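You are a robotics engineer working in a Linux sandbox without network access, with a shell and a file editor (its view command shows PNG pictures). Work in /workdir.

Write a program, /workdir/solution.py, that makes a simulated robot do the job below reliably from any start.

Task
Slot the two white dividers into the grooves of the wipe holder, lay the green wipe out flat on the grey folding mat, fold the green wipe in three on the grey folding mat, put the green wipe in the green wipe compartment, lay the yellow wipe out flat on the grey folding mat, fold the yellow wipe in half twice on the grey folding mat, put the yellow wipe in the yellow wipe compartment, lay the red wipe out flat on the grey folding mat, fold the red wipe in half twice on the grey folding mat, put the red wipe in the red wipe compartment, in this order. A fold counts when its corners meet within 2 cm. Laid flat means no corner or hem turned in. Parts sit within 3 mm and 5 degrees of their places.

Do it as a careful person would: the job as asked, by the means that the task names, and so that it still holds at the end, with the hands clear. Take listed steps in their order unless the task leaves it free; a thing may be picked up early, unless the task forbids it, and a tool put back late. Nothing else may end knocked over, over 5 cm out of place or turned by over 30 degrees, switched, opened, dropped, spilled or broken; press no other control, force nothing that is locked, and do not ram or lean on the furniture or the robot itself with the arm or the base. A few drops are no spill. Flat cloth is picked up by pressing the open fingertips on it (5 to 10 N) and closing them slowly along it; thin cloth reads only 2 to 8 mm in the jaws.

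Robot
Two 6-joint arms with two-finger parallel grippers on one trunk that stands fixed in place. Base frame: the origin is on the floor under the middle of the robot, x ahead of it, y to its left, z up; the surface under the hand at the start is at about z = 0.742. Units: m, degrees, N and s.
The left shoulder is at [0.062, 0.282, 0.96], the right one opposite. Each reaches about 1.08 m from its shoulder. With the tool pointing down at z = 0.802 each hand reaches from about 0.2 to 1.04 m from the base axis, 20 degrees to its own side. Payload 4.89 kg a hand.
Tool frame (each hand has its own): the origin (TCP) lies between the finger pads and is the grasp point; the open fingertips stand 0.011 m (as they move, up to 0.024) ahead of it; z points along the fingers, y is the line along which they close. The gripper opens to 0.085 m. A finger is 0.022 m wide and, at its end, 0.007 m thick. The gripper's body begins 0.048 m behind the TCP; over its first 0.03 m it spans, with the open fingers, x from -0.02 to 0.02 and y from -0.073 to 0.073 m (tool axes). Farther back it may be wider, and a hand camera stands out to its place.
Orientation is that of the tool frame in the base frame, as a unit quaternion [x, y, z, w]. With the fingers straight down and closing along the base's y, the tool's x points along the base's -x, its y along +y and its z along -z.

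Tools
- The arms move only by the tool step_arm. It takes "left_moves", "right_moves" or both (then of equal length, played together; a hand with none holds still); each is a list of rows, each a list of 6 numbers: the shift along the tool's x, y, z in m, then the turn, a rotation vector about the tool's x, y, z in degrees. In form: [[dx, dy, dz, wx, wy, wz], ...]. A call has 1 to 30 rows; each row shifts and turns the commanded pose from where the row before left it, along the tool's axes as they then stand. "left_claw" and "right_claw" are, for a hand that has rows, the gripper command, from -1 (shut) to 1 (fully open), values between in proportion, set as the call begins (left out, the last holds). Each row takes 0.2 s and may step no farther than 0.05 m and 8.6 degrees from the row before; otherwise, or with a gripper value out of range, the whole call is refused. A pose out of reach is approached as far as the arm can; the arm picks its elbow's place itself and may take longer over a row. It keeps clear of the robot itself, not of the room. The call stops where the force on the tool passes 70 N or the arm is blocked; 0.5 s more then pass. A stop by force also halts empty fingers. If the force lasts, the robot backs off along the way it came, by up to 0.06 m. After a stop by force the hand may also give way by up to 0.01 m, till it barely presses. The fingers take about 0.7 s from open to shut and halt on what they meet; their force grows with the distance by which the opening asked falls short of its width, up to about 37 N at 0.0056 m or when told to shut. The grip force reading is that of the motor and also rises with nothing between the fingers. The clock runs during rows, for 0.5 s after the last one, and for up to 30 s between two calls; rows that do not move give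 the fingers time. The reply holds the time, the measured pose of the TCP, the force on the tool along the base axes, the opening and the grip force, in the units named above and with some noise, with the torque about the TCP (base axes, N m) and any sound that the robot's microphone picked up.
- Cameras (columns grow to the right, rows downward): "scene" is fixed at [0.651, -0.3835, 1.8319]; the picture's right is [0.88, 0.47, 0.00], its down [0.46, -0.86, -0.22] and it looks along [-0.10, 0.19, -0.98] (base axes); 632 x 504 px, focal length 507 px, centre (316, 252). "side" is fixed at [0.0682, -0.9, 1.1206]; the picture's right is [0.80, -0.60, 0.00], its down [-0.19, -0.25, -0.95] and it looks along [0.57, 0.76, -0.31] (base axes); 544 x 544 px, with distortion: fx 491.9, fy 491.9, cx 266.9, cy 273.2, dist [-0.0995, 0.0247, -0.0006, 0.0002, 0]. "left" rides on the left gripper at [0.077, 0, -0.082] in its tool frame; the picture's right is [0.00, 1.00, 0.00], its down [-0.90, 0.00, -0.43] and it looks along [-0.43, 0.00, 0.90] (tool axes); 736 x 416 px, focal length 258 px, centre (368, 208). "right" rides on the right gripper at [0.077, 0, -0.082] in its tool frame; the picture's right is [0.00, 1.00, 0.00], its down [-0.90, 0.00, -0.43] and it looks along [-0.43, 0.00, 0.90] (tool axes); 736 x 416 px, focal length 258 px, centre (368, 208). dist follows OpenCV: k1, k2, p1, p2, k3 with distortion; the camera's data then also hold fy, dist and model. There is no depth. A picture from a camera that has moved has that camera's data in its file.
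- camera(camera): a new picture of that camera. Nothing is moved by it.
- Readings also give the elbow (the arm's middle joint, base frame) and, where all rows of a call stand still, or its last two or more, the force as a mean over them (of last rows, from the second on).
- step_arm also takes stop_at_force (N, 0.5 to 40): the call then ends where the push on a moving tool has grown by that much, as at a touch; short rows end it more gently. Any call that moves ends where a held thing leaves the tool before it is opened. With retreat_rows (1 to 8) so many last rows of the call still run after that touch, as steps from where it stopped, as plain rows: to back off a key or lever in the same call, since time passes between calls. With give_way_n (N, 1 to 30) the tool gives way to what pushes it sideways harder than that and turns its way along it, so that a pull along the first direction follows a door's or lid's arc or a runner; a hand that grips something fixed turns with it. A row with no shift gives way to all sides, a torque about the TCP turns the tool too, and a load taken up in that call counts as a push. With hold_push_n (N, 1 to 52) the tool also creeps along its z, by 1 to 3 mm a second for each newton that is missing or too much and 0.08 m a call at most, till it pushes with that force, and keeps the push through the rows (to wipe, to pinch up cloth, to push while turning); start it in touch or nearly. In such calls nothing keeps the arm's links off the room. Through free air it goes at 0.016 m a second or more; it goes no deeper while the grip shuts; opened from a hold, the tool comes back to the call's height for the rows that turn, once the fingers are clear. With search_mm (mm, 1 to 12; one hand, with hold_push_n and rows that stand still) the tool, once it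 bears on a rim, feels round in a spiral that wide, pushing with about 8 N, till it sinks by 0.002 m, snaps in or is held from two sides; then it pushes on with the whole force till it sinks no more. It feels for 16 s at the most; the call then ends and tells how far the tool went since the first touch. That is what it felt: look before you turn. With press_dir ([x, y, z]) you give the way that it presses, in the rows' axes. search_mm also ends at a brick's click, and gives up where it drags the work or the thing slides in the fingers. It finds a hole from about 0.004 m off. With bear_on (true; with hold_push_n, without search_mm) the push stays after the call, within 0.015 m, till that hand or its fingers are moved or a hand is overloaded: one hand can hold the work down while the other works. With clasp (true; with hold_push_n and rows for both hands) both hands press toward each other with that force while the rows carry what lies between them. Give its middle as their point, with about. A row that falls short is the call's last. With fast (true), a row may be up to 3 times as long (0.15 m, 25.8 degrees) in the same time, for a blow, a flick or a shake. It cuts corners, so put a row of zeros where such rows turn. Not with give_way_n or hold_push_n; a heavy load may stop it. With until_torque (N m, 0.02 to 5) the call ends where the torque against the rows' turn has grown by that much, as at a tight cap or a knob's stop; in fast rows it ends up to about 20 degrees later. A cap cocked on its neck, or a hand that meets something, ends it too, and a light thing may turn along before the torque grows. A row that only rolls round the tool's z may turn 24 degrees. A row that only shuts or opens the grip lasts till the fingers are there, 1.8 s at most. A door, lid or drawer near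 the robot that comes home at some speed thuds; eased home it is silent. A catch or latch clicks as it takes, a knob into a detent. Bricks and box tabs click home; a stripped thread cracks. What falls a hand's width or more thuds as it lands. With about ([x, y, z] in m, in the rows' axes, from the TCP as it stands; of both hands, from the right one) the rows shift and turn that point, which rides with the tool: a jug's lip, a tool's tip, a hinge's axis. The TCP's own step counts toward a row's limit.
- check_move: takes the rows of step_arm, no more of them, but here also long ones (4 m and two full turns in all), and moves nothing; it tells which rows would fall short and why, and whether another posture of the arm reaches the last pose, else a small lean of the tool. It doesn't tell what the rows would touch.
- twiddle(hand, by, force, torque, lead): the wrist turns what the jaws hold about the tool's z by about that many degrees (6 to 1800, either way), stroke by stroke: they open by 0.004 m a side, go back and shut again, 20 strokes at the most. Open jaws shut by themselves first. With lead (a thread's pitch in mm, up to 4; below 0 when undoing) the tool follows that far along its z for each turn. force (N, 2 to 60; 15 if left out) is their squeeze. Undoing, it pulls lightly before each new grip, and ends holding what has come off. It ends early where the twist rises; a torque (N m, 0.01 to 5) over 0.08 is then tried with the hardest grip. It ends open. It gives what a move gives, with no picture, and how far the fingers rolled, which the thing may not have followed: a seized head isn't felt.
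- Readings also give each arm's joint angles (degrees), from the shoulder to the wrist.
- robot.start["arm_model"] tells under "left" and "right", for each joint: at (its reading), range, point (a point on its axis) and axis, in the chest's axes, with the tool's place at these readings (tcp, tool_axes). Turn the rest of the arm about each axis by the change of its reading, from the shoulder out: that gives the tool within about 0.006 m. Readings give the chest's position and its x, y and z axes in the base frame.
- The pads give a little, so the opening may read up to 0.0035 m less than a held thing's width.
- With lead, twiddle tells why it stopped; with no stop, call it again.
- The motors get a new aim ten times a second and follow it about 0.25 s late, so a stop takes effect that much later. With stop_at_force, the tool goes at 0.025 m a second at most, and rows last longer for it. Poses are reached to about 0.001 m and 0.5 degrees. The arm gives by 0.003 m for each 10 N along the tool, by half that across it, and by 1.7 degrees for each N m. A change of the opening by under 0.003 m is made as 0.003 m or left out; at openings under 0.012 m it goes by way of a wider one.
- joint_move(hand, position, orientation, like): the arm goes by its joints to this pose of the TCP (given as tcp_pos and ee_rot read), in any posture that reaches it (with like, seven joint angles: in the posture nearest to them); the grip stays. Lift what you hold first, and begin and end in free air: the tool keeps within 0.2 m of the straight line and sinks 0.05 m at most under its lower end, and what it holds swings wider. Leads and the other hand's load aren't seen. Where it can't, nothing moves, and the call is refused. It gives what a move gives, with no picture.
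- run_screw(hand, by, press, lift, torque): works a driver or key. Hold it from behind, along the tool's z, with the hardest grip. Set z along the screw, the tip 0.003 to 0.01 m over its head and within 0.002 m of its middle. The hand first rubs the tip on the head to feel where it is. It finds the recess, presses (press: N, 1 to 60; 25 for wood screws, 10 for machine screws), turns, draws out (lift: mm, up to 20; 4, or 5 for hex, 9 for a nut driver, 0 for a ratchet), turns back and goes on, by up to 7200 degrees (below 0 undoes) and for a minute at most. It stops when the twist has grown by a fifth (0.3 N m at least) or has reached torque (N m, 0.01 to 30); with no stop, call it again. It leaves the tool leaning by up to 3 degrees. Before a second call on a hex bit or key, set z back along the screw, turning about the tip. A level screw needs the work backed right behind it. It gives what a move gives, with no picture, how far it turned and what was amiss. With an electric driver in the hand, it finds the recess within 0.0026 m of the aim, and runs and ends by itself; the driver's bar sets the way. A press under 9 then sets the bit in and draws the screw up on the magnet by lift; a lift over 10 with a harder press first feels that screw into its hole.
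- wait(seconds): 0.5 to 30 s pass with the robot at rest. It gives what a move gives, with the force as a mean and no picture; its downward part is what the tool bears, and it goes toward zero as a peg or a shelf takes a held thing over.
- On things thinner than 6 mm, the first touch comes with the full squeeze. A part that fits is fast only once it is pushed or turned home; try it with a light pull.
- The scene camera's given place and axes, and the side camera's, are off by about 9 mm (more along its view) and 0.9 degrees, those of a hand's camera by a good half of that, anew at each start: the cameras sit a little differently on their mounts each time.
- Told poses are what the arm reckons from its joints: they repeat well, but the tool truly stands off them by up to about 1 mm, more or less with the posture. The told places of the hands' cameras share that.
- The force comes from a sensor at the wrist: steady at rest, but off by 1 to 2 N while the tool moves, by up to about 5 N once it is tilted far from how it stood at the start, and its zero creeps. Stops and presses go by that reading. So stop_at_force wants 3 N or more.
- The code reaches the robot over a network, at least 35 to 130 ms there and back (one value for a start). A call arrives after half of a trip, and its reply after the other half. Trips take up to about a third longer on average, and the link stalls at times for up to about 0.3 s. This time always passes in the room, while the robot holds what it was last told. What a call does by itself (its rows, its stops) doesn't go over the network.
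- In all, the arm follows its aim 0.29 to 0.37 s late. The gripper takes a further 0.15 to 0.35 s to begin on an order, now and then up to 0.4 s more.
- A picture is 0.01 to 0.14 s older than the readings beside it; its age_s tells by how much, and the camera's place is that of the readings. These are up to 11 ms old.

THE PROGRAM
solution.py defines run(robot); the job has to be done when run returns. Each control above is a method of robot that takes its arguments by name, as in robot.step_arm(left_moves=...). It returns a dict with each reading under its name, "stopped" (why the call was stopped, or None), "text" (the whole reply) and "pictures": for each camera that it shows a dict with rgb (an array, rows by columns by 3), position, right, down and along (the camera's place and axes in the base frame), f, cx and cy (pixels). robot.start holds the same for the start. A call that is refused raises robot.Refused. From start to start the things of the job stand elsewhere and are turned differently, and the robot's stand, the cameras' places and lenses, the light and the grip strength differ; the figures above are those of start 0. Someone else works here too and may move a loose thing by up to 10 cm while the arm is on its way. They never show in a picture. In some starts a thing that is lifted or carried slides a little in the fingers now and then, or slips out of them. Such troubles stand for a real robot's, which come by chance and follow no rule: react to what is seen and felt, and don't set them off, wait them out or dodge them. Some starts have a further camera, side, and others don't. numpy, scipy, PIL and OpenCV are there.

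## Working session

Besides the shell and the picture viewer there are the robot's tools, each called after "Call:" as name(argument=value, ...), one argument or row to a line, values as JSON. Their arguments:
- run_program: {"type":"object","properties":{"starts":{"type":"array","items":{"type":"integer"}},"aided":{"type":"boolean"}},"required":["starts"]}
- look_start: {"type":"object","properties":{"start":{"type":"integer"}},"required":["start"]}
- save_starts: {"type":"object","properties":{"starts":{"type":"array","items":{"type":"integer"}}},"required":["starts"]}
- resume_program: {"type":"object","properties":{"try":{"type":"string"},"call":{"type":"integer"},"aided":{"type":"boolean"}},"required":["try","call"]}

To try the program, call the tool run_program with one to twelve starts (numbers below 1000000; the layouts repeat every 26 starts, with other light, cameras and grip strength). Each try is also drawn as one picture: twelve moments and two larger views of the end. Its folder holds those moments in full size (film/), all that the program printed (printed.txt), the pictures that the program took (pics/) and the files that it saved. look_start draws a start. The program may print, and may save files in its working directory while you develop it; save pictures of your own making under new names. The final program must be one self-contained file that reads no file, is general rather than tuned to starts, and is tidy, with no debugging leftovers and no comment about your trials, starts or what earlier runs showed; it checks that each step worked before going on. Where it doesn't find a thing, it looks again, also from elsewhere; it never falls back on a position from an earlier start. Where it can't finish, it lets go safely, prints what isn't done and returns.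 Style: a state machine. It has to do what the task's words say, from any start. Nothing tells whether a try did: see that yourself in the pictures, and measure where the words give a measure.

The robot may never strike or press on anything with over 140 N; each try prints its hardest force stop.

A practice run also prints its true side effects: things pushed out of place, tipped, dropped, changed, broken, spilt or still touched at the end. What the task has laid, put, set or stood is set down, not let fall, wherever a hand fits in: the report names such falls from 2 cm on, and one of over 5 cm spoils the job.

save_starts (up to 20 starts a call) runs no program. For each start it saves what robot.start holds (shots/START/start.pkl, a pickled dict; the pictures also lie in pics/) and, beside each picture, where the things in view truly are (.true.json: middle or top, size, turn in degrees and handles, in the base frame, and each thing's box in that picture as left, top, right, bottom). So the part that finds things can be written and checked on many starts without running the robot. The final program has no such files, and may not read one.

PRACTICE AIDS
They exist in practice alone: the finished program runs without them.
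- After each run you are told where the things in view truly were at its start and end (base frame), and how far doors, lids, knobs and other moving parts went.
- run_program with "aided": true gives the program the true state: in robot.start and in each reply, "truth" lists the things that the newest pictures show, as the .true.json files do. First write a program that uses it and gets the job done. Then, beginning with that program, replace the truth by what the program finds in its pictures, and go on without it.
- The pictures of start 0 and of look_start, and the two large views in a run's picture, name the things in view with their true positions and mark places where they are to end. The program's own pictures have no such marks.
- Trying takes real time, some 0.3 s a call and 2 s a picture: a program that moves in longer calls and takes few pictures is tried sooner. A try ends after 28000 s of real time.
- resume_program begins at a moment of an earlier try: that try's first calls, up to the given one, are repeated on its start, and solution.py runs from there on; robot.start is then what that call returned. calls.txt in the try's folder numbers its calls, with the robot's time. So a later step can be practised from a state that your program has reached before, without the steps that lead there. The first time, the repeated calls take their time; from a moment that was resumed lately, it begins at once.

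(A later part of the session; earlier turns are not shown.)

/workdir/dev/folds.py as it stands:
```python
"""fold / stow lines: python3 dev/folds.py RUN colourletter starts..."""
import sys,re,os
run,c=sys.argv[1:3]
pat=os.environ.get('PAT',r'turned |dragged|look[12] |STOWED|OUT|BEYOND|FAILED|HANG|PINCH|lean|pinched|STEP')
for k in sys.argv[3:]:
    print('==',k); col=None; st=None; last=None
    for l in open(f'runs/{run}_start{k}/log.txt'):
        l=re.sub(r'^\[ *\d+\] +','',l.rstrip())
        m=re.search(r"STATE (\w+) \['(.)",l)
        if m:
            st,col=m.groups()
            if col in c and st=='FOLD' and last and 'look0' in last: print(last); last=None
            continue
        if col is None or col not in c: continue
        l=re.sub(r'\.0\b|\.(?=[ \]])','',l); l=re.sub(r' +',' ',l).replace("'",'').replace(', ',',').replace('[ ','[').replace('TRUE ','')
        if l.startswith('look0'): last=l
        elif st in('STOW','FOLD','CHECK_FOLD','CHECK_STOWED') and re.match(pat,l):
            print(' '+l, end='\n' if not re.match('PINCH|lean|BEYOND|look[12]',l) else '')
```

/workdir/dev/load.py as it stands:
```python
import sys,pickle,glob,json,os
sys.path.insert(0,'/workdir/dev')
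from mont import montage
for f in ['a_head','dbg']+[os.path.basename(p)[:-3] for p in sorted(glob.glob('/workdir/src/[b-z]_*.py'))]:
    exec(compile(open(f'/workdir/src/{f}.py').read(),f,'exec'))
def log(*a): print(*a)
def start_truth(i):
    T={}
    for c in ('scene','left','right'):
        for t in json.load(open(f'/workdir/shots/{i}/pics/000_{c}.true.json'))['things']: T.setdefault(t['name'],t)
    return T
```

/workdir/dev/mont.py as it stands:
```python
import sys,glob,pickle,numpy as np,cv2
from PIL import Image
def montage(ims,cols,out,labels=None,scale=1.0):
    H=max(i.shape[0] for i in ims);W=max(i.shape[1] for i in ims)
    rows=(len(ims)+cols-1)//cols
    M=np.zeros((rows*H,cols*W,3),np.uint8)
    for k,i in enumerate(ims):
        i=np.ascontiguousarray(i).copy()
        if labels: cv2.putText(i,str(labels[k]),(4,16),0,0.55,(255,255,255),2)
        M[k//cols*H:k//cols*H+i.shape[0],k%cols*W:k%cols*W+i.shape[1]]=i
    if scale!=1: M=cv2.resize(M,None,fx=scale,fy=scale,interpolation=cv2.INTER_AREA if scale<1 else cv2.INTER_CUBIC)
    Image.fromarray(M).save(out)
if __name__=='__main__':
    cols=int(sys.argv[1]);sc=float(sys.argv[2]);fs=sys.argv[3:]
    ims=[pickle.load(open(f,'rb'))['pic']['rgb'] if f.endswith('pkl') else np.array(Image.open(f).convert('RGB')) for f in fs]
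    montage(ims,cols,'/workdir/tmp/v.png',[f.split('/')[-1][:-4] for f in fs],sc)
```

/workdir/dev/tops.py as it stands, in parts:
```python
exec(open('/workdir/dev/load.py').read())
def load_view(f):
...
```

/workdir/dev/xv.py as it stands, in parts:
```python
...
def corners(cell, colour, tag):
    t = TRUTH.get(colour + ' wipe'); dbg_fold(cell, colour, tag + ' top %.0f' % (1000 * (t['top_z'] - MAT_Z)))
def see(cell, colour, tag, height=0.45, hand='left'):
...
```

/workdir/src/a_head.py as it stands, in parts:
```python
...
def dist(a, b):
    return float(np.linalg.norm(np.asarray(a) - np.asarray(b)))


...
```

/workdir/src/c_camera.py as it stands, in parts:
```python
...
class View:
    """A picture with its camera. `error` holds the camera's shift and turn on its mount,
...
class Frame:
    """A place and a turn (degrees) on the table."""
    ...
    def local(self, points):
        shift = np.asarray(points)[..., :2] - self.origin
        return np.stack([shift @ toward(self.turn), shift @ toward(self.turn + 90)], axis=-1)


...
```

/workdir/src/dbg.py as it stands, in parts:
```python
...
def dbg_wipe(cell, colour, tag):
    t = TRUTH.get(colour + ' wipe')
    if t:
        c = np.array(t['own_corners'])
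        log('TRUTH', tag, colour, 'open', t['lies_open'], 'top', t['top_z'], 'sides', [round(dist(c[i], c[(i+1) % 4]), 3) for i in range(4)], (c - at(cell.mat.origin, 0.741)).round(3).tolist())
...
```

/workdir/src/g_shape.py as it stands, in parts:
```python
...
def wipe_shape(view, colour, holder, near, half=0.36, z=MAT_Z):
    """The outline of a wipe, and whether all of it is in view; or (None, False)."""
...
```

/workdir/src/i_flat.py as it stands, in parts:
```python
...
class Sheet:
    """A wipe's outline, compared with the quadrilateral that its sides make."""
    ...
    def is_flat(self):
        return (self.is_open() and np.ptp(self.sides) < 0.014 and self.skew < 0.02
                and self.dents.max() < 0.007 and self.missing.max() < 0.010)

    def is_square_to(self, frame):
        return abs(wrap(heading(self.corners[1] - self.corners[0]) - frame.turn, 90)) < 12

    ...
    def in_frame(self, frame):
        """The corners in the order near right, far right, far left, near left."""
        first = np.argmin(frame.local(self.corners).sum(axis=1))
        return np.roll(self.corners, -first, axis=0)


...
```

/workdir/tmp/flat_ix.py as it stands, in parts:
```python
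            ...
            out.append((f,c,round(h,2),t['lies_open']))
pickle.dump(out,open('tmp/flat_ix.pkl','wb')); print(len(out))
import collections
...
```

```bash
cd /workdir && cat > tmp/flat_an.py <<'E'
exec(open('dev/load.py').read())
ix=pickle.load(open('tmp/flat_ix.pkl','rb'))
def view_of(d):
    pic=dict(d['pic']); pic['rgb']=np.asarray(pic['rgb'],np.float32)*np.asarray(d['gains'],np.float32)
    return View(d['name'],pic,d['error'])
rows=[];seen=set()
for f,c,h,op in ix:
    d=pickle.load(open(f,'rb')); t=d['truth'][c+' wipe']
    key=str(t['own_corners'])
    if key in seen or len(d['error'])<7: continue
    seen.add(key)
    mat,holder=Frame(*d['mat']),Frame(*d['holder']); v=view_of(d)
    shape,whole=wipe_shape(v,c,holder,mat.origin)
    if not whole: continue
    s=Sheet(shape)
    if not (s.is_flat() and s.is_square_to(mat)): continue
    o=1000*mat.local(s.in_frame(mat)); tc=np.array(t['own_corners']); tl=1000*mat.local(tc)
    order=[np.argmin(np.linalg.norm(tl-p,axis=1)) for p in o]; tl=tl[order]; z=1000*(tc[order,2]-0.741)
    cen=1000*mat.local(np.array(t['centre']))
    rows.append((f,c,o,tl,z,cen))
    print(f[5:-9].replace('_start','_').replace('/look',':'),c[0],h,'o-t',' '.join('%3.0f,%3.0f'%tuple(e) for e in o-tl),'z',z.round().astype(int),'near %.0f'%dist(tl[0],tl[3]),'R %.0f L %.0f'%(dist(tl[0],tl[1]),dist(tl[2],tl[3])),'mid-cen %.1f,%.1f'%tuple(o.mean(0)-cen), 'top %.0f'%(1000*(t['top_z']-.741)))
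pickle.dump(rows,open('tmp/flat_rows.pkl','wb'))
e=np.array([r[2].mean(0)-r[5] for r in rows]); print(len(rows),e.mean(0),e.std(0))
E
time python3 tmp/flat_an.py | tail -70
```

```text
020_14:092 r 0.45 o-t  -7, -7   2,-10  -2,  3   1,  4 z [17 13  1  3] near 272 R 261 L 278 mid-cen -0.1,-0.6 top 17
020_22:038 g 0.45 o-t  -5,  0   6, -5   4,  3  -3,  7 z [ 1 13 13 12] near 273 R 267 L 271 mid-cen -1.1,1.3 top 14
020_22:056 y 0.45 o-t  -4, -3  -0, -1   4,  6  -4,  4 z [ 1  9 12  2] near 269 R 276 L 270 mid-cen -0.7,0.6 top 14
020_22:074 r 0.45 o-t  -3, -3   4, -0   3,  5  -3,  6 z [ 7 13 11 14] near 271 R 270 L 269 mid-cen -0.2,0.7 top 17
020_3:026 g 0.45 o-t  -7,  0   2, -2   1, 10  -1,  3 z [14  7  1  2] near 275 R 269 L 276 mid-cen 1.1,1.4 top 14
020_3:040 y 0.45 o-t  -2, -3  -2, -2   9,  3  -3,  3 z [ 1  7 14  1] near 275 R 274 L 269 mid-cen -0.4,0.1 top 15
020_3:058 r 0.45 o-t   1, -1   3, -1   4,  3  -4,  5 z [ 1 13 13  9] near 275 R 272 L 269 mid-cen -0.4,0.8 top 15
020_3:066 r 0.45 o-t -11,  1  -3, -0   6,  6  -6,  7 z [ 5 13 15 14] near 266 R 264 L 263 mid-cen -1.0,0.7 top 16
020_3:076 r 0.45 o-t  -6, -3   1, -2   2,  6  -3,  1 z [14  1 16  4] near 274 R 272 L 263 mid-cen -1.0,0.7 top 16
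020_8:021 g 0.45 o-t  -6, -0  13, -2  11, -3  -3,  3 z [4 1 1 1] near 278 R 249 L 253 mid-cen -4.2,0.7 top 14
020_8:047 g 0.45 o-t  -4, -1   3, -3   3,  1  -3,  4 z [ 9 12 12  6] near 276 R 268 L 271 mid-cen -0.9,0.7 top 15
020_9:025 g 0.45 o-t  -0, -3  12, -3   1,  5   0,  2 z [ 3 13 11  1] near 276 R 270 L 274 mid-cen 1.1,1.1 top 15
020_9:039 y 0.45 o-t  -5, -1  -0, -1   0, 11  -6,  8 z [ 1  5 12 11] near 272 R 274 L 266 mid-cen -1.2,1.6 top 13
025_1:017 r 0.45 o-t  -0, -1   2, -2   8,  4  -3,  2 z [ 1 13 12  3] near 274 R 272 L 270 mid-cen 0.5,0.2 top 14
025_22:015 r 0.45 o-t  -5,  3  -1, -4   7,  3  -4,  1 z [1 4 7 5] near 276 R 276 L 268 mid-cen 0.3,1.2 top 13
025_4:013 y 0.45 o-t  -4, -2   1,-11   2,  6  -7,  3 z [ 1  7 15  6] near 274 R 272 L 257 mid-cen -2.9,1.0 top 16
025_4:015 y 0.45 o-t  -5, -4   1, -2  -2,  4  -5,  2 z [ 1 10 11  1] near 272 R 273 L 271 mid-cen -2.2,1.3 top 15
025_5:015 r 0.45 o-t  -2, -2  10, -2  -3,  3  -3,  1 z [ 1 15  3  1] near 275 R 271 L 277 mid-cen -0.4,-0.3 top 15
025_9:029 g 0.45 o-t  -4,  0   1, -5  12,  4  -2,  6 z [ 1  9 17  1] near 274 R 273 L 263 mid-cen -0.2,2.0 top 17
054_10:019 g 0.45 o-t  -6, -1   0, -2  -0,  7  -3,  6 z [11  1  3  1] near 276 R 271 L 275 mid-cen -1.4,1.3 top 11
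054_11:015 g 0.45 o-t  -5, -4   6, -3  -4,  1  -2,  1 z [13 13 11  1] near 276 R 267 L 273 mid-cen -1.3,-1.0 top 15
054_13:013 g 0.45 o-t  -4,  0  -2, -5   2,  5  -4,  1 z [ 1  4 11  3] near 276 R 278 L 274 mid-cen -2.0,-0.0 top 15
054_15:015 r 0.45 o-t  -4, -2   3, -1  -2,  5  -2,  3 z [ 1 11 12  1] near 272 R 271 L 271 mid-cen -0.5,0.6 top 15
054_16:015 y 0.45 o-t  -3, -0  -1, -1   8,  4  -2,  1 z [ 1 12 13  4] near 277 R 274 L 272 mid-cen 0.1,-0.4 top 15
054_16:023 y 0.45 o-t  -3,  1   7, -2   2,  2  -4,  3 z [ 1 14 13  1] near 275 R 269 L 269 mid-cen -1.1,0.2 top 15
054_17:021 r 0.45 o-t  -0, -2   8, -3   4,  6  -1,  1 z [ 1 10  1  1] near 277 R 272 L 272 mid-cen 1.2,-0.1 top 13
066_14:019 g 0.45 o-t  -3, -1  11, -5  10,  5  -0, -1 z [ 2 12  5  2] near 278 R 266 L 259 mid-cen 1.2,-0.6 top 16
066_18:017 g 0.45 o-t  -4, -2   5, -4  -0,  3  -2,  4 z [3 6 2 1] near 276 R 271 L 274 mid-cen 0.6,-0.6 top 14
066_20:016 g 0.45 o-t  -5, -1  -4, -3  -0,  5  -4,  2 z [1 2 7 6] near 277 R 278 L 274 mid-cen -2.6,-0.9 top 12
066_21:015 g 0.45 o-t  -5,  1   2, -3   8,  3  -2,  5 z [ 2 13 12  1] near 275 R 268 L 272 mid-cen 0.2,0.3 top 15
066_23:027 y 0.45 o-t  -7, -6   3, -1   4,  7  -3,  4 z [ 8 13 14  6] near 272 R 269 L 272 mid-cen -1.2,-0.3 top 14
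066_24:018 r 0.45 o-t   0, -4   2, -3   2,  4  -3, -2 z [ 1 12 11  1] near 277 R 273 L 272 mid-cen -0.5,-1.8 top 15
066_24:034 r 0.45 o-t  -3, -0   4, -3   2,  3  -7, -0 z [ 1 11 12  1] near 274 R 272 L 268 mid-cen 0.1,-0.4 top 15
071_113:021 g 0.45 o-t  -3,  1   1, -5   5,  3  -3,  5 z [ 1  8 11  1] near 273 R 275 L 272 mid-cen 0.3,-0.3 top 12
071_113:032 y 0.45 o-t  -4, -5   6, -7   1,  4  -3,  2 z [ 9 12  1  1] near 270 R 268 L 277 mid-cen 0.6,-1.6 top 13
071_113:048 r 0.45 o-t  -2, -3   5, -4  -1, 14   1,  1 z [9 1 0 1] near 275 R 267 L 275 mid-cen 0.9,0.7 top 15
071_113:050 r 0.45 o-t  -3, -3   4, -2   3,  1  -2,  6 z [ 6 14 10 13] near 271 R 268 L 272 mid-cen 0.6,-0.3 top 15
071_116:022 g 0.45 o-t  -4, -1  -1, -8   1,  3  -4,  4 z [1 5 5 1] near 273 R 276 L 275 mid-cen -0.2,-0.4 top 12
071_116:028 g 0.45 o-t  -9,-10   6, -2   6,  1  -6,  2 z [17 14 13  1] near 269 R 264 L 267 mid-cen 0.0,-1.0 top 17
071_116:042 y 0.45 o-t  -5, -2  -3, -5   5,  3  -5,  2 z [ 2  6 11  1] near 275 R 276 L 272 mid-cen -0.2,0.4 top 12
071_116:056 y 0.45 o-t -12, -5   7,-17   5, -5  -9,  6 z [18 17  4 13] near 270 R 259 L 264 mid-cen -0.2,-1.2 top 18
071_116:070 r 0.45 o-t  -6, -4   0, -6   2,  4  -3,  1 z [ 5 15 12  3] near 275 R 269 L 273 mid-cen -2.2,-0.7 top 15
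071_116:084 r 0.45 o-t -10, -1  -2, -2  -3,  8  -5,  3 z [14  1 10  1] near 276 R 269 L 265 mid-cen -2.5,1.2 top 14
071_116:092 r 0.45 o-t  -4, -3   0, -3   9,  7  -2,  4 z [13  6 16  1] near 272 R 274 L 263 mid-cen 0.0,0.3 top 16
071_118:029 g 0.45 o-t  -2, -6   6, -2  -7,  1  -4,  5 z [10 11  5  5] near 272 R 272 L 273 mid-cen -0.4,-0.1 top 11
071_118:041 y 0.45 o-t  -3, -2  -3,-10   6, -0  -4,  8 z [ 1 10 10 13] near 271 R 268 L 271 mid-cen -1.2,-1.2 top 13
071_118:055 y 0.45 o-t  -3, -5  -2, -6   1, -0  -4,  4 z [12  3  5  1] near 270 R 275 L 271 mid-cen 0.5,-1.3 top 13
071_118:071 r 0.45 o-t  -1, -5   1, -5  -1,  4  -2, -1 z [1 5 1 6] near 269 R 277 L 273 mid-cen 0.3,-0.9 top 13
071_121:025 g 0.45 o-t  -5, -2  -1, -3   4,  6  -3,  1 z [ 9  9 12  8] near 271 R 274 L 267 mid-cen -0.6,-0.1 top 15
071_121:044 y 0.45 o-t  -4, -1  -3, -4   2,  1  -5,  1 z [ 5  3 11  1] near 277 R 276 L 273 mid-cen -1.4,-0.8 top 14
071_121:057 y 0.45 o-t  -5, -5   2, -2   4, 13  -1,  2 z [ 1 10  1  1] near 272 R 274 L 271 mid-cen 0.5,-0.3 top 13
071_121:073 r 0.45 o-t  -3, -1   5, -2   6, -2  -8,  5 z [11 13 13 10] near 271 R 267 L 261 mid-cen -0.0,-1.2 top 18
071_121:087 r 0.45 o-t  -5, -3   3, -1   5, -3  -9,  6 z [ 3 15 13 12] near 271 R 271 L 262 mid-cen -1.3,-0.3 top 17
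071_123:023 g 0.45 o-t  -4, -1   3, -1  -8,  6  -3,  1 z [1 2 3 8] near 274 R 273 L 275 mid-cen -0.7,1.0 top 13
071_125:021 g 0.45 o-t -11, -1   1, -2   0, -0  -5,  0 z [14 13 10  2] near 274 R 264 L 274 mid-cen -1.8,-1.3 top 15
071_125:027 g 0.45 o-t  -3, -3   1, -2  -7,  7  -6,  5 z [ 3  9 10  4] near 274 R 275 L 271 mid-cen -1.8,0.2 top 13
078_10:015 g 0.45 o-t  -6, -0   5,  0   5,  4  -3,  6 z [ 6 13  1  6] near 276 R 270 L 274 mid-cen -0.6,1.4 top 13
078_14:013 y 0.45 o-t  -2, -2   5, -2   8,  9  -2,  0 z [2 9 1 1] near 278 R 273 L 264 mid-cen 1.5,0.5 top 14
078_14:027 y 0.45 o-t  -2, -2   7, -5   7,  3  -5,  7 z [ 1 15 11  1] near 267 R 270 L 267 mid-cen 1.6,-0.4 top 15
078_19:025 g 0.45 o-t  -6, -4   2, -2  -0,  3   1,  4 z [1 1 2 1] near 273 R 275 L 277 mid-cen 0.7,0.8 top 8
078_23:013 y 0.45 o-t  -7, -7   5, -2  -3,  6  -4,  2 z [10 14 12  1] near 273 R 268 L 273 mid-cen -2.6,-0.3 top 15
078_23:025 y 0.45 o-t  -2, -2  10, -6   2,  6  -3,  6 z [ 3 13  9 11] near 274 R 269 L 274 mid-cen 0.1,0.0 top 13
078_23:040 y 0.45 o-t  -9, -4  -2, -1   2,  5  -5,  3 z [ 1 12  1  1] near 275 R 261 L 274 mid-cen -1.5,-0.6 top 14
078_8:017 r 0.45 o-t  -1, -7   0, -4   5,  1  -5,  7 z [ 2  4 14  1] near 264 R 275 L 268 mid-cen 0.1,1.1 top 14
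078_9:013 r 0.45 o-t   1, -7   1, -7  -2,  6  -5,  5 z [ 4  9 13  1] near 266 R 275 L 267 mid-cen -1.4,0.8 top 16
079_10:015 y 0.45 o-t  -5,  0   0,  0   4, 10  -3,  7 z [ 1  4 14  1] near 275 R 274 L 263 mid-cen -2.3,2.5 top 14
079_14:014 y 0.45 o-t  -2, -4   6, -1  -0,  4  -1,  3 z [ 2 13 12  1] near 274 R 270 L 273 mid-cen 0.6,1.1 top 14
079_23:015 y 0.45 o-t  -3, -2   3,-14  -5,  7  -3,  1 z [2 2 2 2] near 276 R 272 L 277 mid-cen -1.8,-0.7 top 15
079_8:017 r 0.45 o-t  -2,  0  -0, -3   5,  0  -7,  1 z [ 1  9 11  6] near 276 R 277 L 268 mid-cen 0.5,0.9 top 12
78 [-0.5996  0.2218] [1.1793 0.9582]
real	0m11.121s
user	0m10.568s
sys	0m1.274s
```

```bash
cd /workdir && for r in 080 081 082; do grep -hE 'TRUE|OUT|SIZE|HANG' runs/${r}_start22/log.txt | cut -c9-170; echo; done; python3 dev/folds.py 079 yr 8 10 14 23 | cut -c1-260
```

```text
TRUE flat top 13 r 0.98 -145,-118,1 131,-121,4 129,151,7 -139,158,5 
OUT [[-150, -116], [131, -125], [135, 154], [-143, 158]]
TRUE pinched r 0.89 -130,-119,1 115,-121,5 119,154,8 -124,158,5 
HANG high 0,-17,-125 3,-13,-127 13,261,-123 10,258,-124
TRUE look1 r 0.5 -43,-127,7 -44,-126,5 -43,151,6 -43,150,7 max2d 1 3d 2
OUT [[-49, -127], [89, -125], [90, 151], [-50, 154]]
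SIZE 1 [[0.0, 3.0], [5.0, 1.0]] miss [ 4.  1. -0.  5.] dent [0. 2. 1. 2.]

TRUE flat top 13 r 0.98 -145,-118,1 131,-121,4 129,151,7 -139,158,5 
OUT [[-150, -116], [131, -125], [135, 154], [-143, 158]]
TRUE pinched r 0.88 -125,-120,1 105,-125,5 126,148,9 -120,158,5 
HANG high 5,-15,-124 22,-14,-105 10,250,-124 6,256,-125
TRUE look1 r 0.51 -42,-127,2 -26,-132,7 -42,141,5 -42,148,9 max2d 17 3d 17
OUT [[-49, -134], [93, -127], [93, 150], [-48, 152]]
SIZE 1 [[4.0, 3.0], [10.0, 2.0]] miss [ 3.  9. -2.  2.] dent [3. 1. 2. 1.]

TRUE flat top 13 r 0.98 -145,-118,1 131,-121,4 129,151,7 -139,158,5 
OUT [[-150, -116], [131, -125], [135, 154], [-143, 158]]
TRUE pinched r 0.9 -133,-117,1 113,-124,5 127,150,12 -118,160,5 
HANG high 2,-9,-124 5,-17,-124 16,255,-137 3,266,-108
TRUE look1 r 0.54 -45,-120,3 -43,-131,10 -59,143,5 -29,155,7 max2d 32 3d 32
OUT [[-48, -134], [85, -125], [90, 155], [-64, 155]]
SIZE 1 [[-5.0, 17.0], [14.0, 4.0]] miss [11.  4. -3.  2.] dent [ 1.  1.  3. 10.]

== 8
look0 r 0.98 140,150,11 -128,150,6 -132,-126,1 145,-125,9
 PINCH [(l,R,0,0.0029),(r,R,0,0.0023)] HANG high 14,261,-116 2,258,-113 1,-18,-113 16,-11,-117
 look1 r 0.49 -46,146,1 -40,144,8 -27,-133,4 -30,-132,1 max2d 6 3d 9 OUT [[-35,-130],[85,-134],[96,152],[-51,147]]
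 PINCH [(r,R,25,0.002),(l,R,-25,0.0056)] pinched r 0.44 -33,143,1 -39,118,6 -22,-114,5 -27,-126,1 max2d 26 3d 26
 HANG high 68,147,-153 -1,-13,-108 -3,40,-130 66,118,-153
 look2 r 0.33 -84,67,4 -28,-111,6 -46,-62,2 -81,47,4 max2d 20 3d 20 OUT [[-16,-118],[109,-105],[86,69],[-89,84]]
== 10
look0 y 0.98 141,-123,4 -133,-127,1 -142,148,1 121,143,14
 PINCH [(l,R,0,0.0084),(r,R,0,0.0029)] HANG high 10,-17,-123 11,-6,-123 -4,269,-111 17,254,-112
 look1 y 0.51 -42,-131,5 -46,-120,3 -32,157,7 -43,145,1 max2d 16 3d 17 OUT [[-50,-131],[90,-127],[91,155],[-48,162]]
 PINCH [(r,R,25,0.0035),(l,R,-25,0.0067)] pinched y 0.42 -47,-110,5 -45,-93,3 -31,132,9 -43,124,1 max2d 17 3d 17
 HANG high 14,-10,-129 10,-7,-109 -16,2,-118 10,6,-112
 look2 y 0.26 -38,-114,1 -20,-116,3 -35,-98,14 -27,-109,5 max2d 23 3d 26 OUT [[-42,-116],[104,-118],[103,24],[-32,32]]
 PINCH 0.0029 pinched y 0.25 -38,-114,1 -21,-116,3 -36,-98,13 -27,-109,5 max2d 23 3d 25
 HANG high 0.0020 4,-56,-144 7,-49,-126 -16,-49,-130 6,-39,-140
 STOWED y 0.26 -124,-339,4 -102,-339,5 -120,-339,19 -121,-323,6 max2d 25 3d 25
 BEYOND 1 [1 11]== 14
look0 y 0.98 138,-128,13 -132,-136,2 -146,138,1 127,145,12
 PINCH [(l,R,0,0.0027),(r,R,0,0.0024)] HANG high 16,-23,-107 -18,-6,-105 -7,267,-106 13,254,-124
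 look1 y 0.51 -135,-134,1 -126,-120,6 -127,155,6 -144,144,1 max2d 20 3d 21 OUT [[-135,-135],[-2,-128],[-5,152],[-143,157]]
 PINCH [(r,R,25,0.0035),(l,R,-25,0.0059)] pinched y 0.42 -136,-117,1 -123,-98,6 -139,120,10 -151,116,2 max2d 23 3d 24
 HANG high 3,-1,-130 19,11,-105 -33,-12,-94 -9,-14,-112
 look2 y 0.26 -142,-9,8 -118,11,1 -127,-17,11 -131,-22,2 max2d 35 3d 35 OUT [[-141,-24],[12,-13],[1,128],[-132,123]]
 PINCH 0.0027 pinched y 0.26 -142,-9,8 -118,11,1 -121,-17,10 -131,-22,2 max2d 35 3d 35
 HANG high 0.0024 -3,-37,-149 9,-29,-125 -15,-55,-124 -2,-45,-148
 STOWED y 0.28 -140,-329,15 -116,-323,4 -123,-343,15 -140,-335,17 max2d 27 3d 30
 BEYOND 0 [-4 6]== 23
look0 y 0.98 150,148,2 135,-110,2 -137,-116,2 -127,160,2
 PINCH [(l,R,0,0.0025),(r,R,0,0.0029)] HANG high 10,263,-125 -0,-4,-122 -14,-13,-126 -19,257,-125
 look1 y 0.52 -60,151,8 -55,-117,10 -59,-125,15 -62,150,9 max2d 9 3d 10 OUT [[-65,-131],[74,-127],[73,150],[-68,152]]
 PINCH [(r,R,25,0.0025),(l,R,-25,0.0036)] pinched y 0.43 -56,131,8 -56,-95,11 -57,-102,15 -57,127,9 max2d 7 3d 8
 HANG high 1,18,-144 7,-6,-111 12,-7,-116 -23,-14,-102
 look2 y 0.28 -74,3,8 -43,-18,3 -44,-21,1 -47,-17,13 max2d 38 3d 39 OUT [[-78,-20],[75,-20],[82,122],[-61,127]]
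 PINCH 0.0072 pinched y 0.27 -68,3,11 -41,-18,3 -43,-21,1 -35,-19,15 max2d 40 3d 40
 HANG high 0.0032 -14,-65,-125 17,-79,-99 47,-75,-95 -45,-71,-86
 STOWED y 0.27 -117,-350,15 -90,-364,9 -86,-364,17 -87,-364,23 max2d 34 3d 34
 BEYOND 7 [10 -10]
```

```bash
cd /workdir && cat tmp/raw.py dev/pick.py dev/mont.py; for k in 10 14 23; do grep -E 'look [0-9]+ |TRUE look|STOWED' runs/079_start$k/log.txt | tail -12 | cut -c9-60 | tr '\n' '|'; echo; done;  for k in 8 9 10 14 19 23; do grep -E -A3 'TRUE look2' runs/078_start$k/log.txt | grep -E 'look' | cut -c9-130; done
```

```text
import sys,pickle,glob,cv2,numpy as np
cols=int(sys.argv[1]); crop=eval(sys.argv[2]); sc=float(sys.argv[3]); ims=[]
for a in sys.argv[4:]:
    run,k,ns=a.split(':')
    for n in ns.split(','):
        f=glob.glob(f'runs/{run}_start{k}/look{int(n):03d}_*.pkl')[0]; d=pickle.load(open(f,'rb'))
        im=np.ascontiguousarray(d['pic']['rgb'][crop[0]:crop[1],crop[2]:crop[3],::-1]).astype(np.uint8)
        im=cv2.resize(im,None,fx=sc,fy=sc); cv2.putText(im,f'{k} #{n}',(3,12),0,0.4,(255,255,255),1); ims.append(im)
while len(ims)%cols: ims.append(np.zeros_like(ims[0]))
cv2.imwrite('tmp/v.png',np.vstack([np.hstack(ims[i:i+cols]) for i in range(0,len(ims),cols)]))
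"""top views of the looks that precede TRUE lines matching a pattern: python3 dev/pick.py RUN 'look2 g' half cols scale starts..."""
import sys,re,glob
sys.path.insert(0,'/workdir/dev')
from load import *
run,pat,half,cols,scale=sys.argv[1],sys.argv[2],float(sys.argv[3]),int(sys.argv[4]),float(sys.argv[5])
ims=[]; nmax=int(os.environ.get('N',99))
for k in sys.argv[6:]:
    n=0
    for l in open(f'runs/{run}_start{k}/log.txt'):
        m=re.search(r' look (\d+) (\w+)',l)
        if m: f=f'runs/{run}_start{k}/look{int(m.group(1)):03d}_{m.group(2)}.pkl'
        m=re.search(r'TRUE ('+pat+')',l)
        if m and n<nmax:
            n+=1
            d=pickle.load(open(f,'rb')); p=d['pic']; p['rgb']=p['rgb'].astype(np.float32)*d['gains'].astype(np.float32); v=View(d['name'],p,d['error'])
            c={'g':'green','y':'yellow','r':'red'}[re.search(r'TRUE \S+ (.)',l).group(1)]; t=d['truth'][c+' wipe']
            top=TopView(v,np.array(t['centre'][:2]),half,cell=0.001/scale)
            im=np.clip(top.rgb*float(os.environ.get('G',1.3)),0,255).astype(np.uint8)[...,::-1].copy()
            if not os.environ.get('NOMARK'):
                for q in t['own_corners']:
                    u=top.to_pixels(v.on_plane(v.project(np.array(q)),MAT_Z)); cv2.circle(im,(int(u[0]),int(u[1])),2,(255,0,255),-1)
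            im=np.ascontiguousarray(np.rot90(im.transpose(1,0,2),2))
            cv2.putText(im,f'{k} {m.group(1)} #{f[-13:-9].strip("k_")}',(3,12),0,0.4,(255,255,255),1); ims.append(im)
while len(ims)%cols: ims.append(np.zeros_like(ims[0]))
cv2.imwrite('tmp/v.png',np.vstack([np.hstack(ims[i:i+cols]) for i in range(0,len(ims),cols)]))
import sys,glob,pickle,numpy as np,cv2
from PIL import Image
def montage(ims,cols,out,labels=None,scale=1.0):
    H=max(i.shape[0] for i in ims);W=max(i.shape[1] for i in ims)
    rows=(len(ims)+cols-1)//cols
    M=np.zeros((rows*H,cols*W,3),np.uint8)
    for k,i in enumerate(ims):
        i=np.ascontiguousarray(i).copy()
        if labels: cv2.putText(i,str(labels[k]),(4,16),0,0.55,(255,255,255),2)
        M[k//cols*H:k//cols*H+i.shape[0],k%cols*W:k%cols*W+i.shape[1]]=i
    if scale!=1: M=cv2.resize(M,None,fx=scale,fy=scale,interpolation=cv2.INTER_AREA if scale<1 else cv2.INTER_CUBIC)
    Image.fromarray(M).save(out)
if __name__=='__main__':
    cols=int(sys.argv[1]);sc=float(sys.argv[2]);fs=sys.argv[3:]
    ims=[pickle.load(open(f,'rb'))['pic']['rgb'] if f.endswith('pkl') else np.array(Image.open(f).convert('RGB')) for f in fs]
    montage(ims,cols,'/workdir/tmp/v.png',[f.split('/')[-1][:-4] for f in fs],sc)
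look 16 left|look 17 right|TRUE look1 y 0.51 -42,-131,5 -46,-120,3 -32,157,7 -4|look 18 right|look 19 right|look 20 right|TRUE look2 y 0.26 -38,-114,1 -20,-116,3 -35,-98,14 -|look 21 right|look 22 right|STATE CHECK_STOWED ['yellow'] 199|look 23 right|TRUE STOWED y 0.26 -124,-339,4 -102,-339,5 -120,-339|
look 15 left|look 16 right|TRUE look1 y 0.51 -135,-134,1 -126,-120,6 -127,155,6|look 17 right|look 18 right|look 19 right|TRUE look2 y 0.26 -142,-9,8 -118,11,1 -127,-17,11 -1|look 20 right|look 21 right|STATE CHECK_STOWED ['yellow'] 168|look 22 right|TRUE STOWED y 0.28 -140,-329,15 -116,-323,4 -123,-34|
look 16 left|look 17 right|TRUE look1 y 0.52 -60,151,8 -55,-117,10 -59,-125,15 |look 18 right|look 19 right|look 20 right|TRUE look2 y 0.28 -74,3,8 -43,-18,3 -44,-21,1 -47,-1|look 21 right|look 22 right|STATE CHECK_STOWED ['yellow'] 198|look 23 right|TRUE STOWED y 0.27 -117,-350,15 -90,-364,9 -86,-364,|
TRUE look2 r 0.28 -90,-78,10 -69,-73,8 -59,-99,5 -53,-90,14 max2d 39 3d 39
TRUE look2 r 0.26 -91,-112,6 -83,-108,3 -84,-107,1 -88,-108,9 max2d 9 3d 10
TRUE look2 y 0.25 -121,-7,1 -109,19,1 -122,7,12 -120,5,12 max2d 29 3d 29
TRUE look2 y 0.25 -121,-7,2 -109,19,1 -123,6,11 -122,4,11 max2d 29 3d 29
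```

```bash
cd /workdir && python3 tmp/raw.py 2 '(60,330,168,568)' 1.6 079:10:20 079:14:19 079:23:20 079:10:17
```

```text
(no output)
```

View /workdir/tmp/v.png

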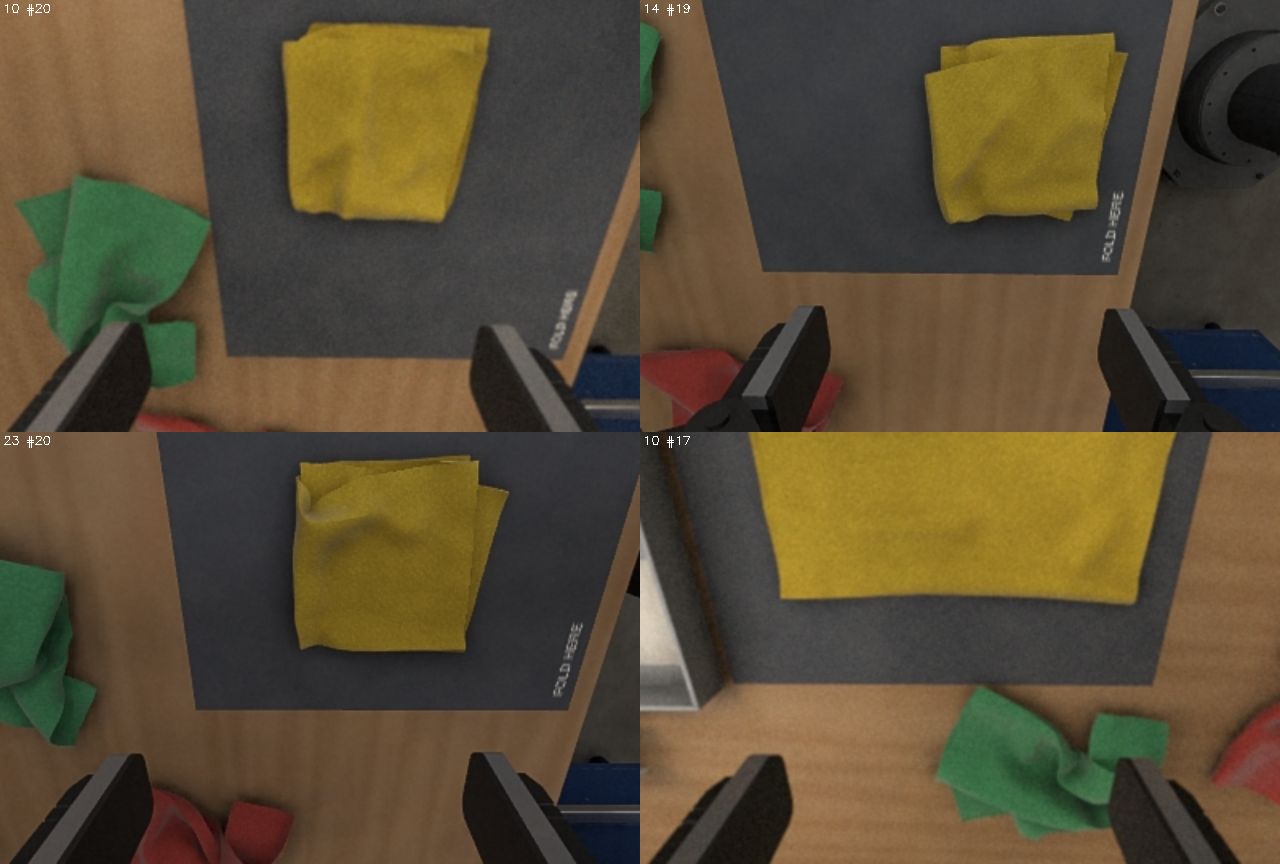

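```bash
cd /workdir && grep -E -B0 -A14 'TRUE look2' runs/078_start23/log.txt runs/078_start9/log.txt runs/078_start8/log.txt runs/078_start14/log.txt | grep -E 'look ' | cut -c1-70; python3 tmp/raw.py 2 '(100,330,168,568)' 1.6 079:10:21 079:14:20 079:23:21
```

```text
runs/078_start9/log.txt-[  356] look 19 right
runs/078_start8/log.txt-[  514] look 23 right
runs/078_start14/log.txt-[  822] look 33 right
runs/078_start14/log.txt-[  852] look 35 right
```

View /workdir/tmp/v.png

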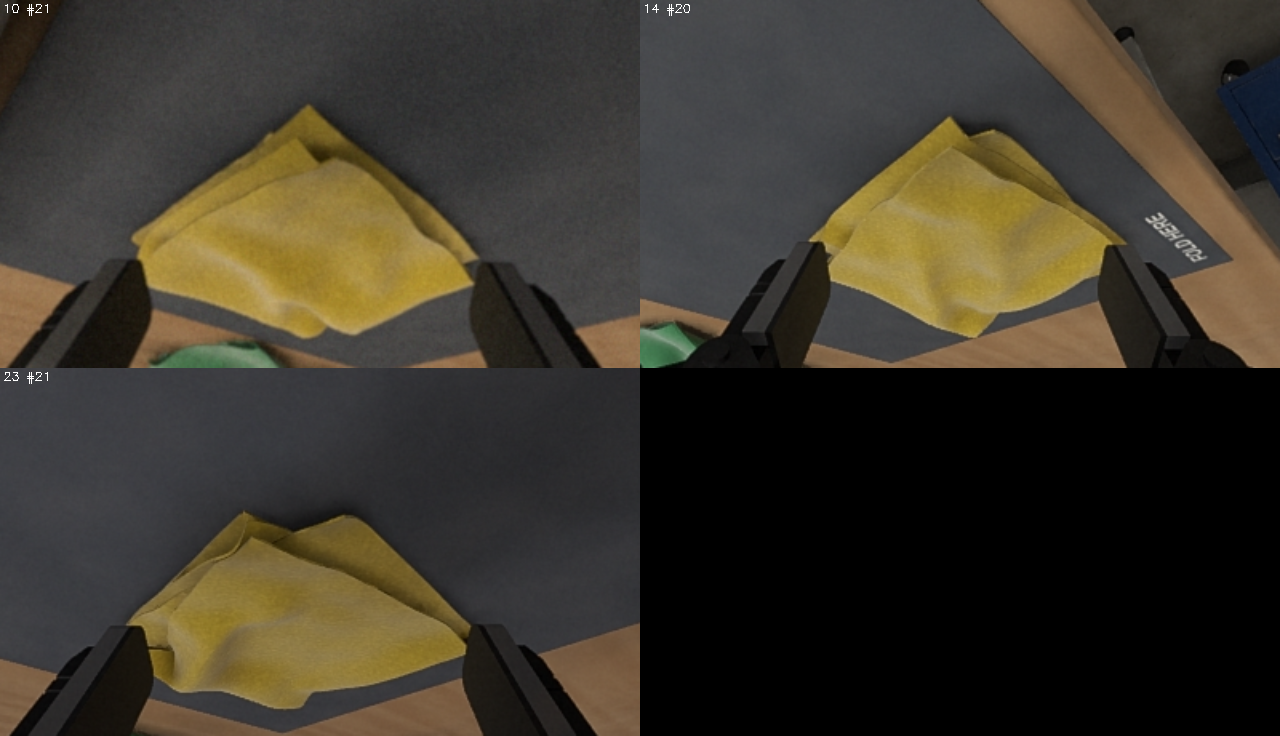

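```bash
cd /workdir && cat dev/trace.py; python3 dev/trace.py 079 9 16 | cut -c1-900; python3 dev/trace.py 078 8 9 10 14 19 23 | cut -c1-700
```

```text
"""compact state trace: python3 dev/trace.py RUN starts..."""
import sys,re
run=sys.argv[1]
ab={'DRAW_OUT':'D','SPREAD':'S','STROKE':'k','FOLD':'F','STOW':'W','TAKE_DIVIDER':'t','SLOT_DIVIDER':'s','CHECK_SLOT':'c'}
for k in sys.argv[2:]:
    out='';col=None
    for l in open(f'runs/{run}_start{k}/log.txt'):
        m=re.search(r"STATE (\w+) \[(.*)\]",l)
        if m:
            if m.group(2)!=col and m.group(1)=='INSPECT_WIPE': col=m.group(2); out+=' |'+col[1]+': '
            out+=ab.get(m.group(1),'')
        if 'FAILED' in l: out+='!'
        if 'passed its limit' in l: out+='#'
        if 'Traceback' in l: out+=' EXC'
        if ' END ' in l: out+=l[l.index(' END'):].rstrip()
    print(k,out)
9  |r: DSSkSkS END ['the red wipe'] 196
16  |g: DSSS#SkD END ['the green wipe'] 208
8  |r: DSSSFFW END [] 228
9  |r: DSFFW END [] 178
10  |g: DSSFW END [] 158
14  |y: DSFF!SSSSFFW!W END [] 370
19  |g: DSSSS!SSkSFW END [] 319
23  |y: DSFF!SSSFF!SDSSkFF!S END ['the yellow wipe'] 509
```

```bash
cd /workdir && python3 dev/pick.py 079 'look0 .' 0.2 7 0.5 9 16
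```

```text
(no output)
```

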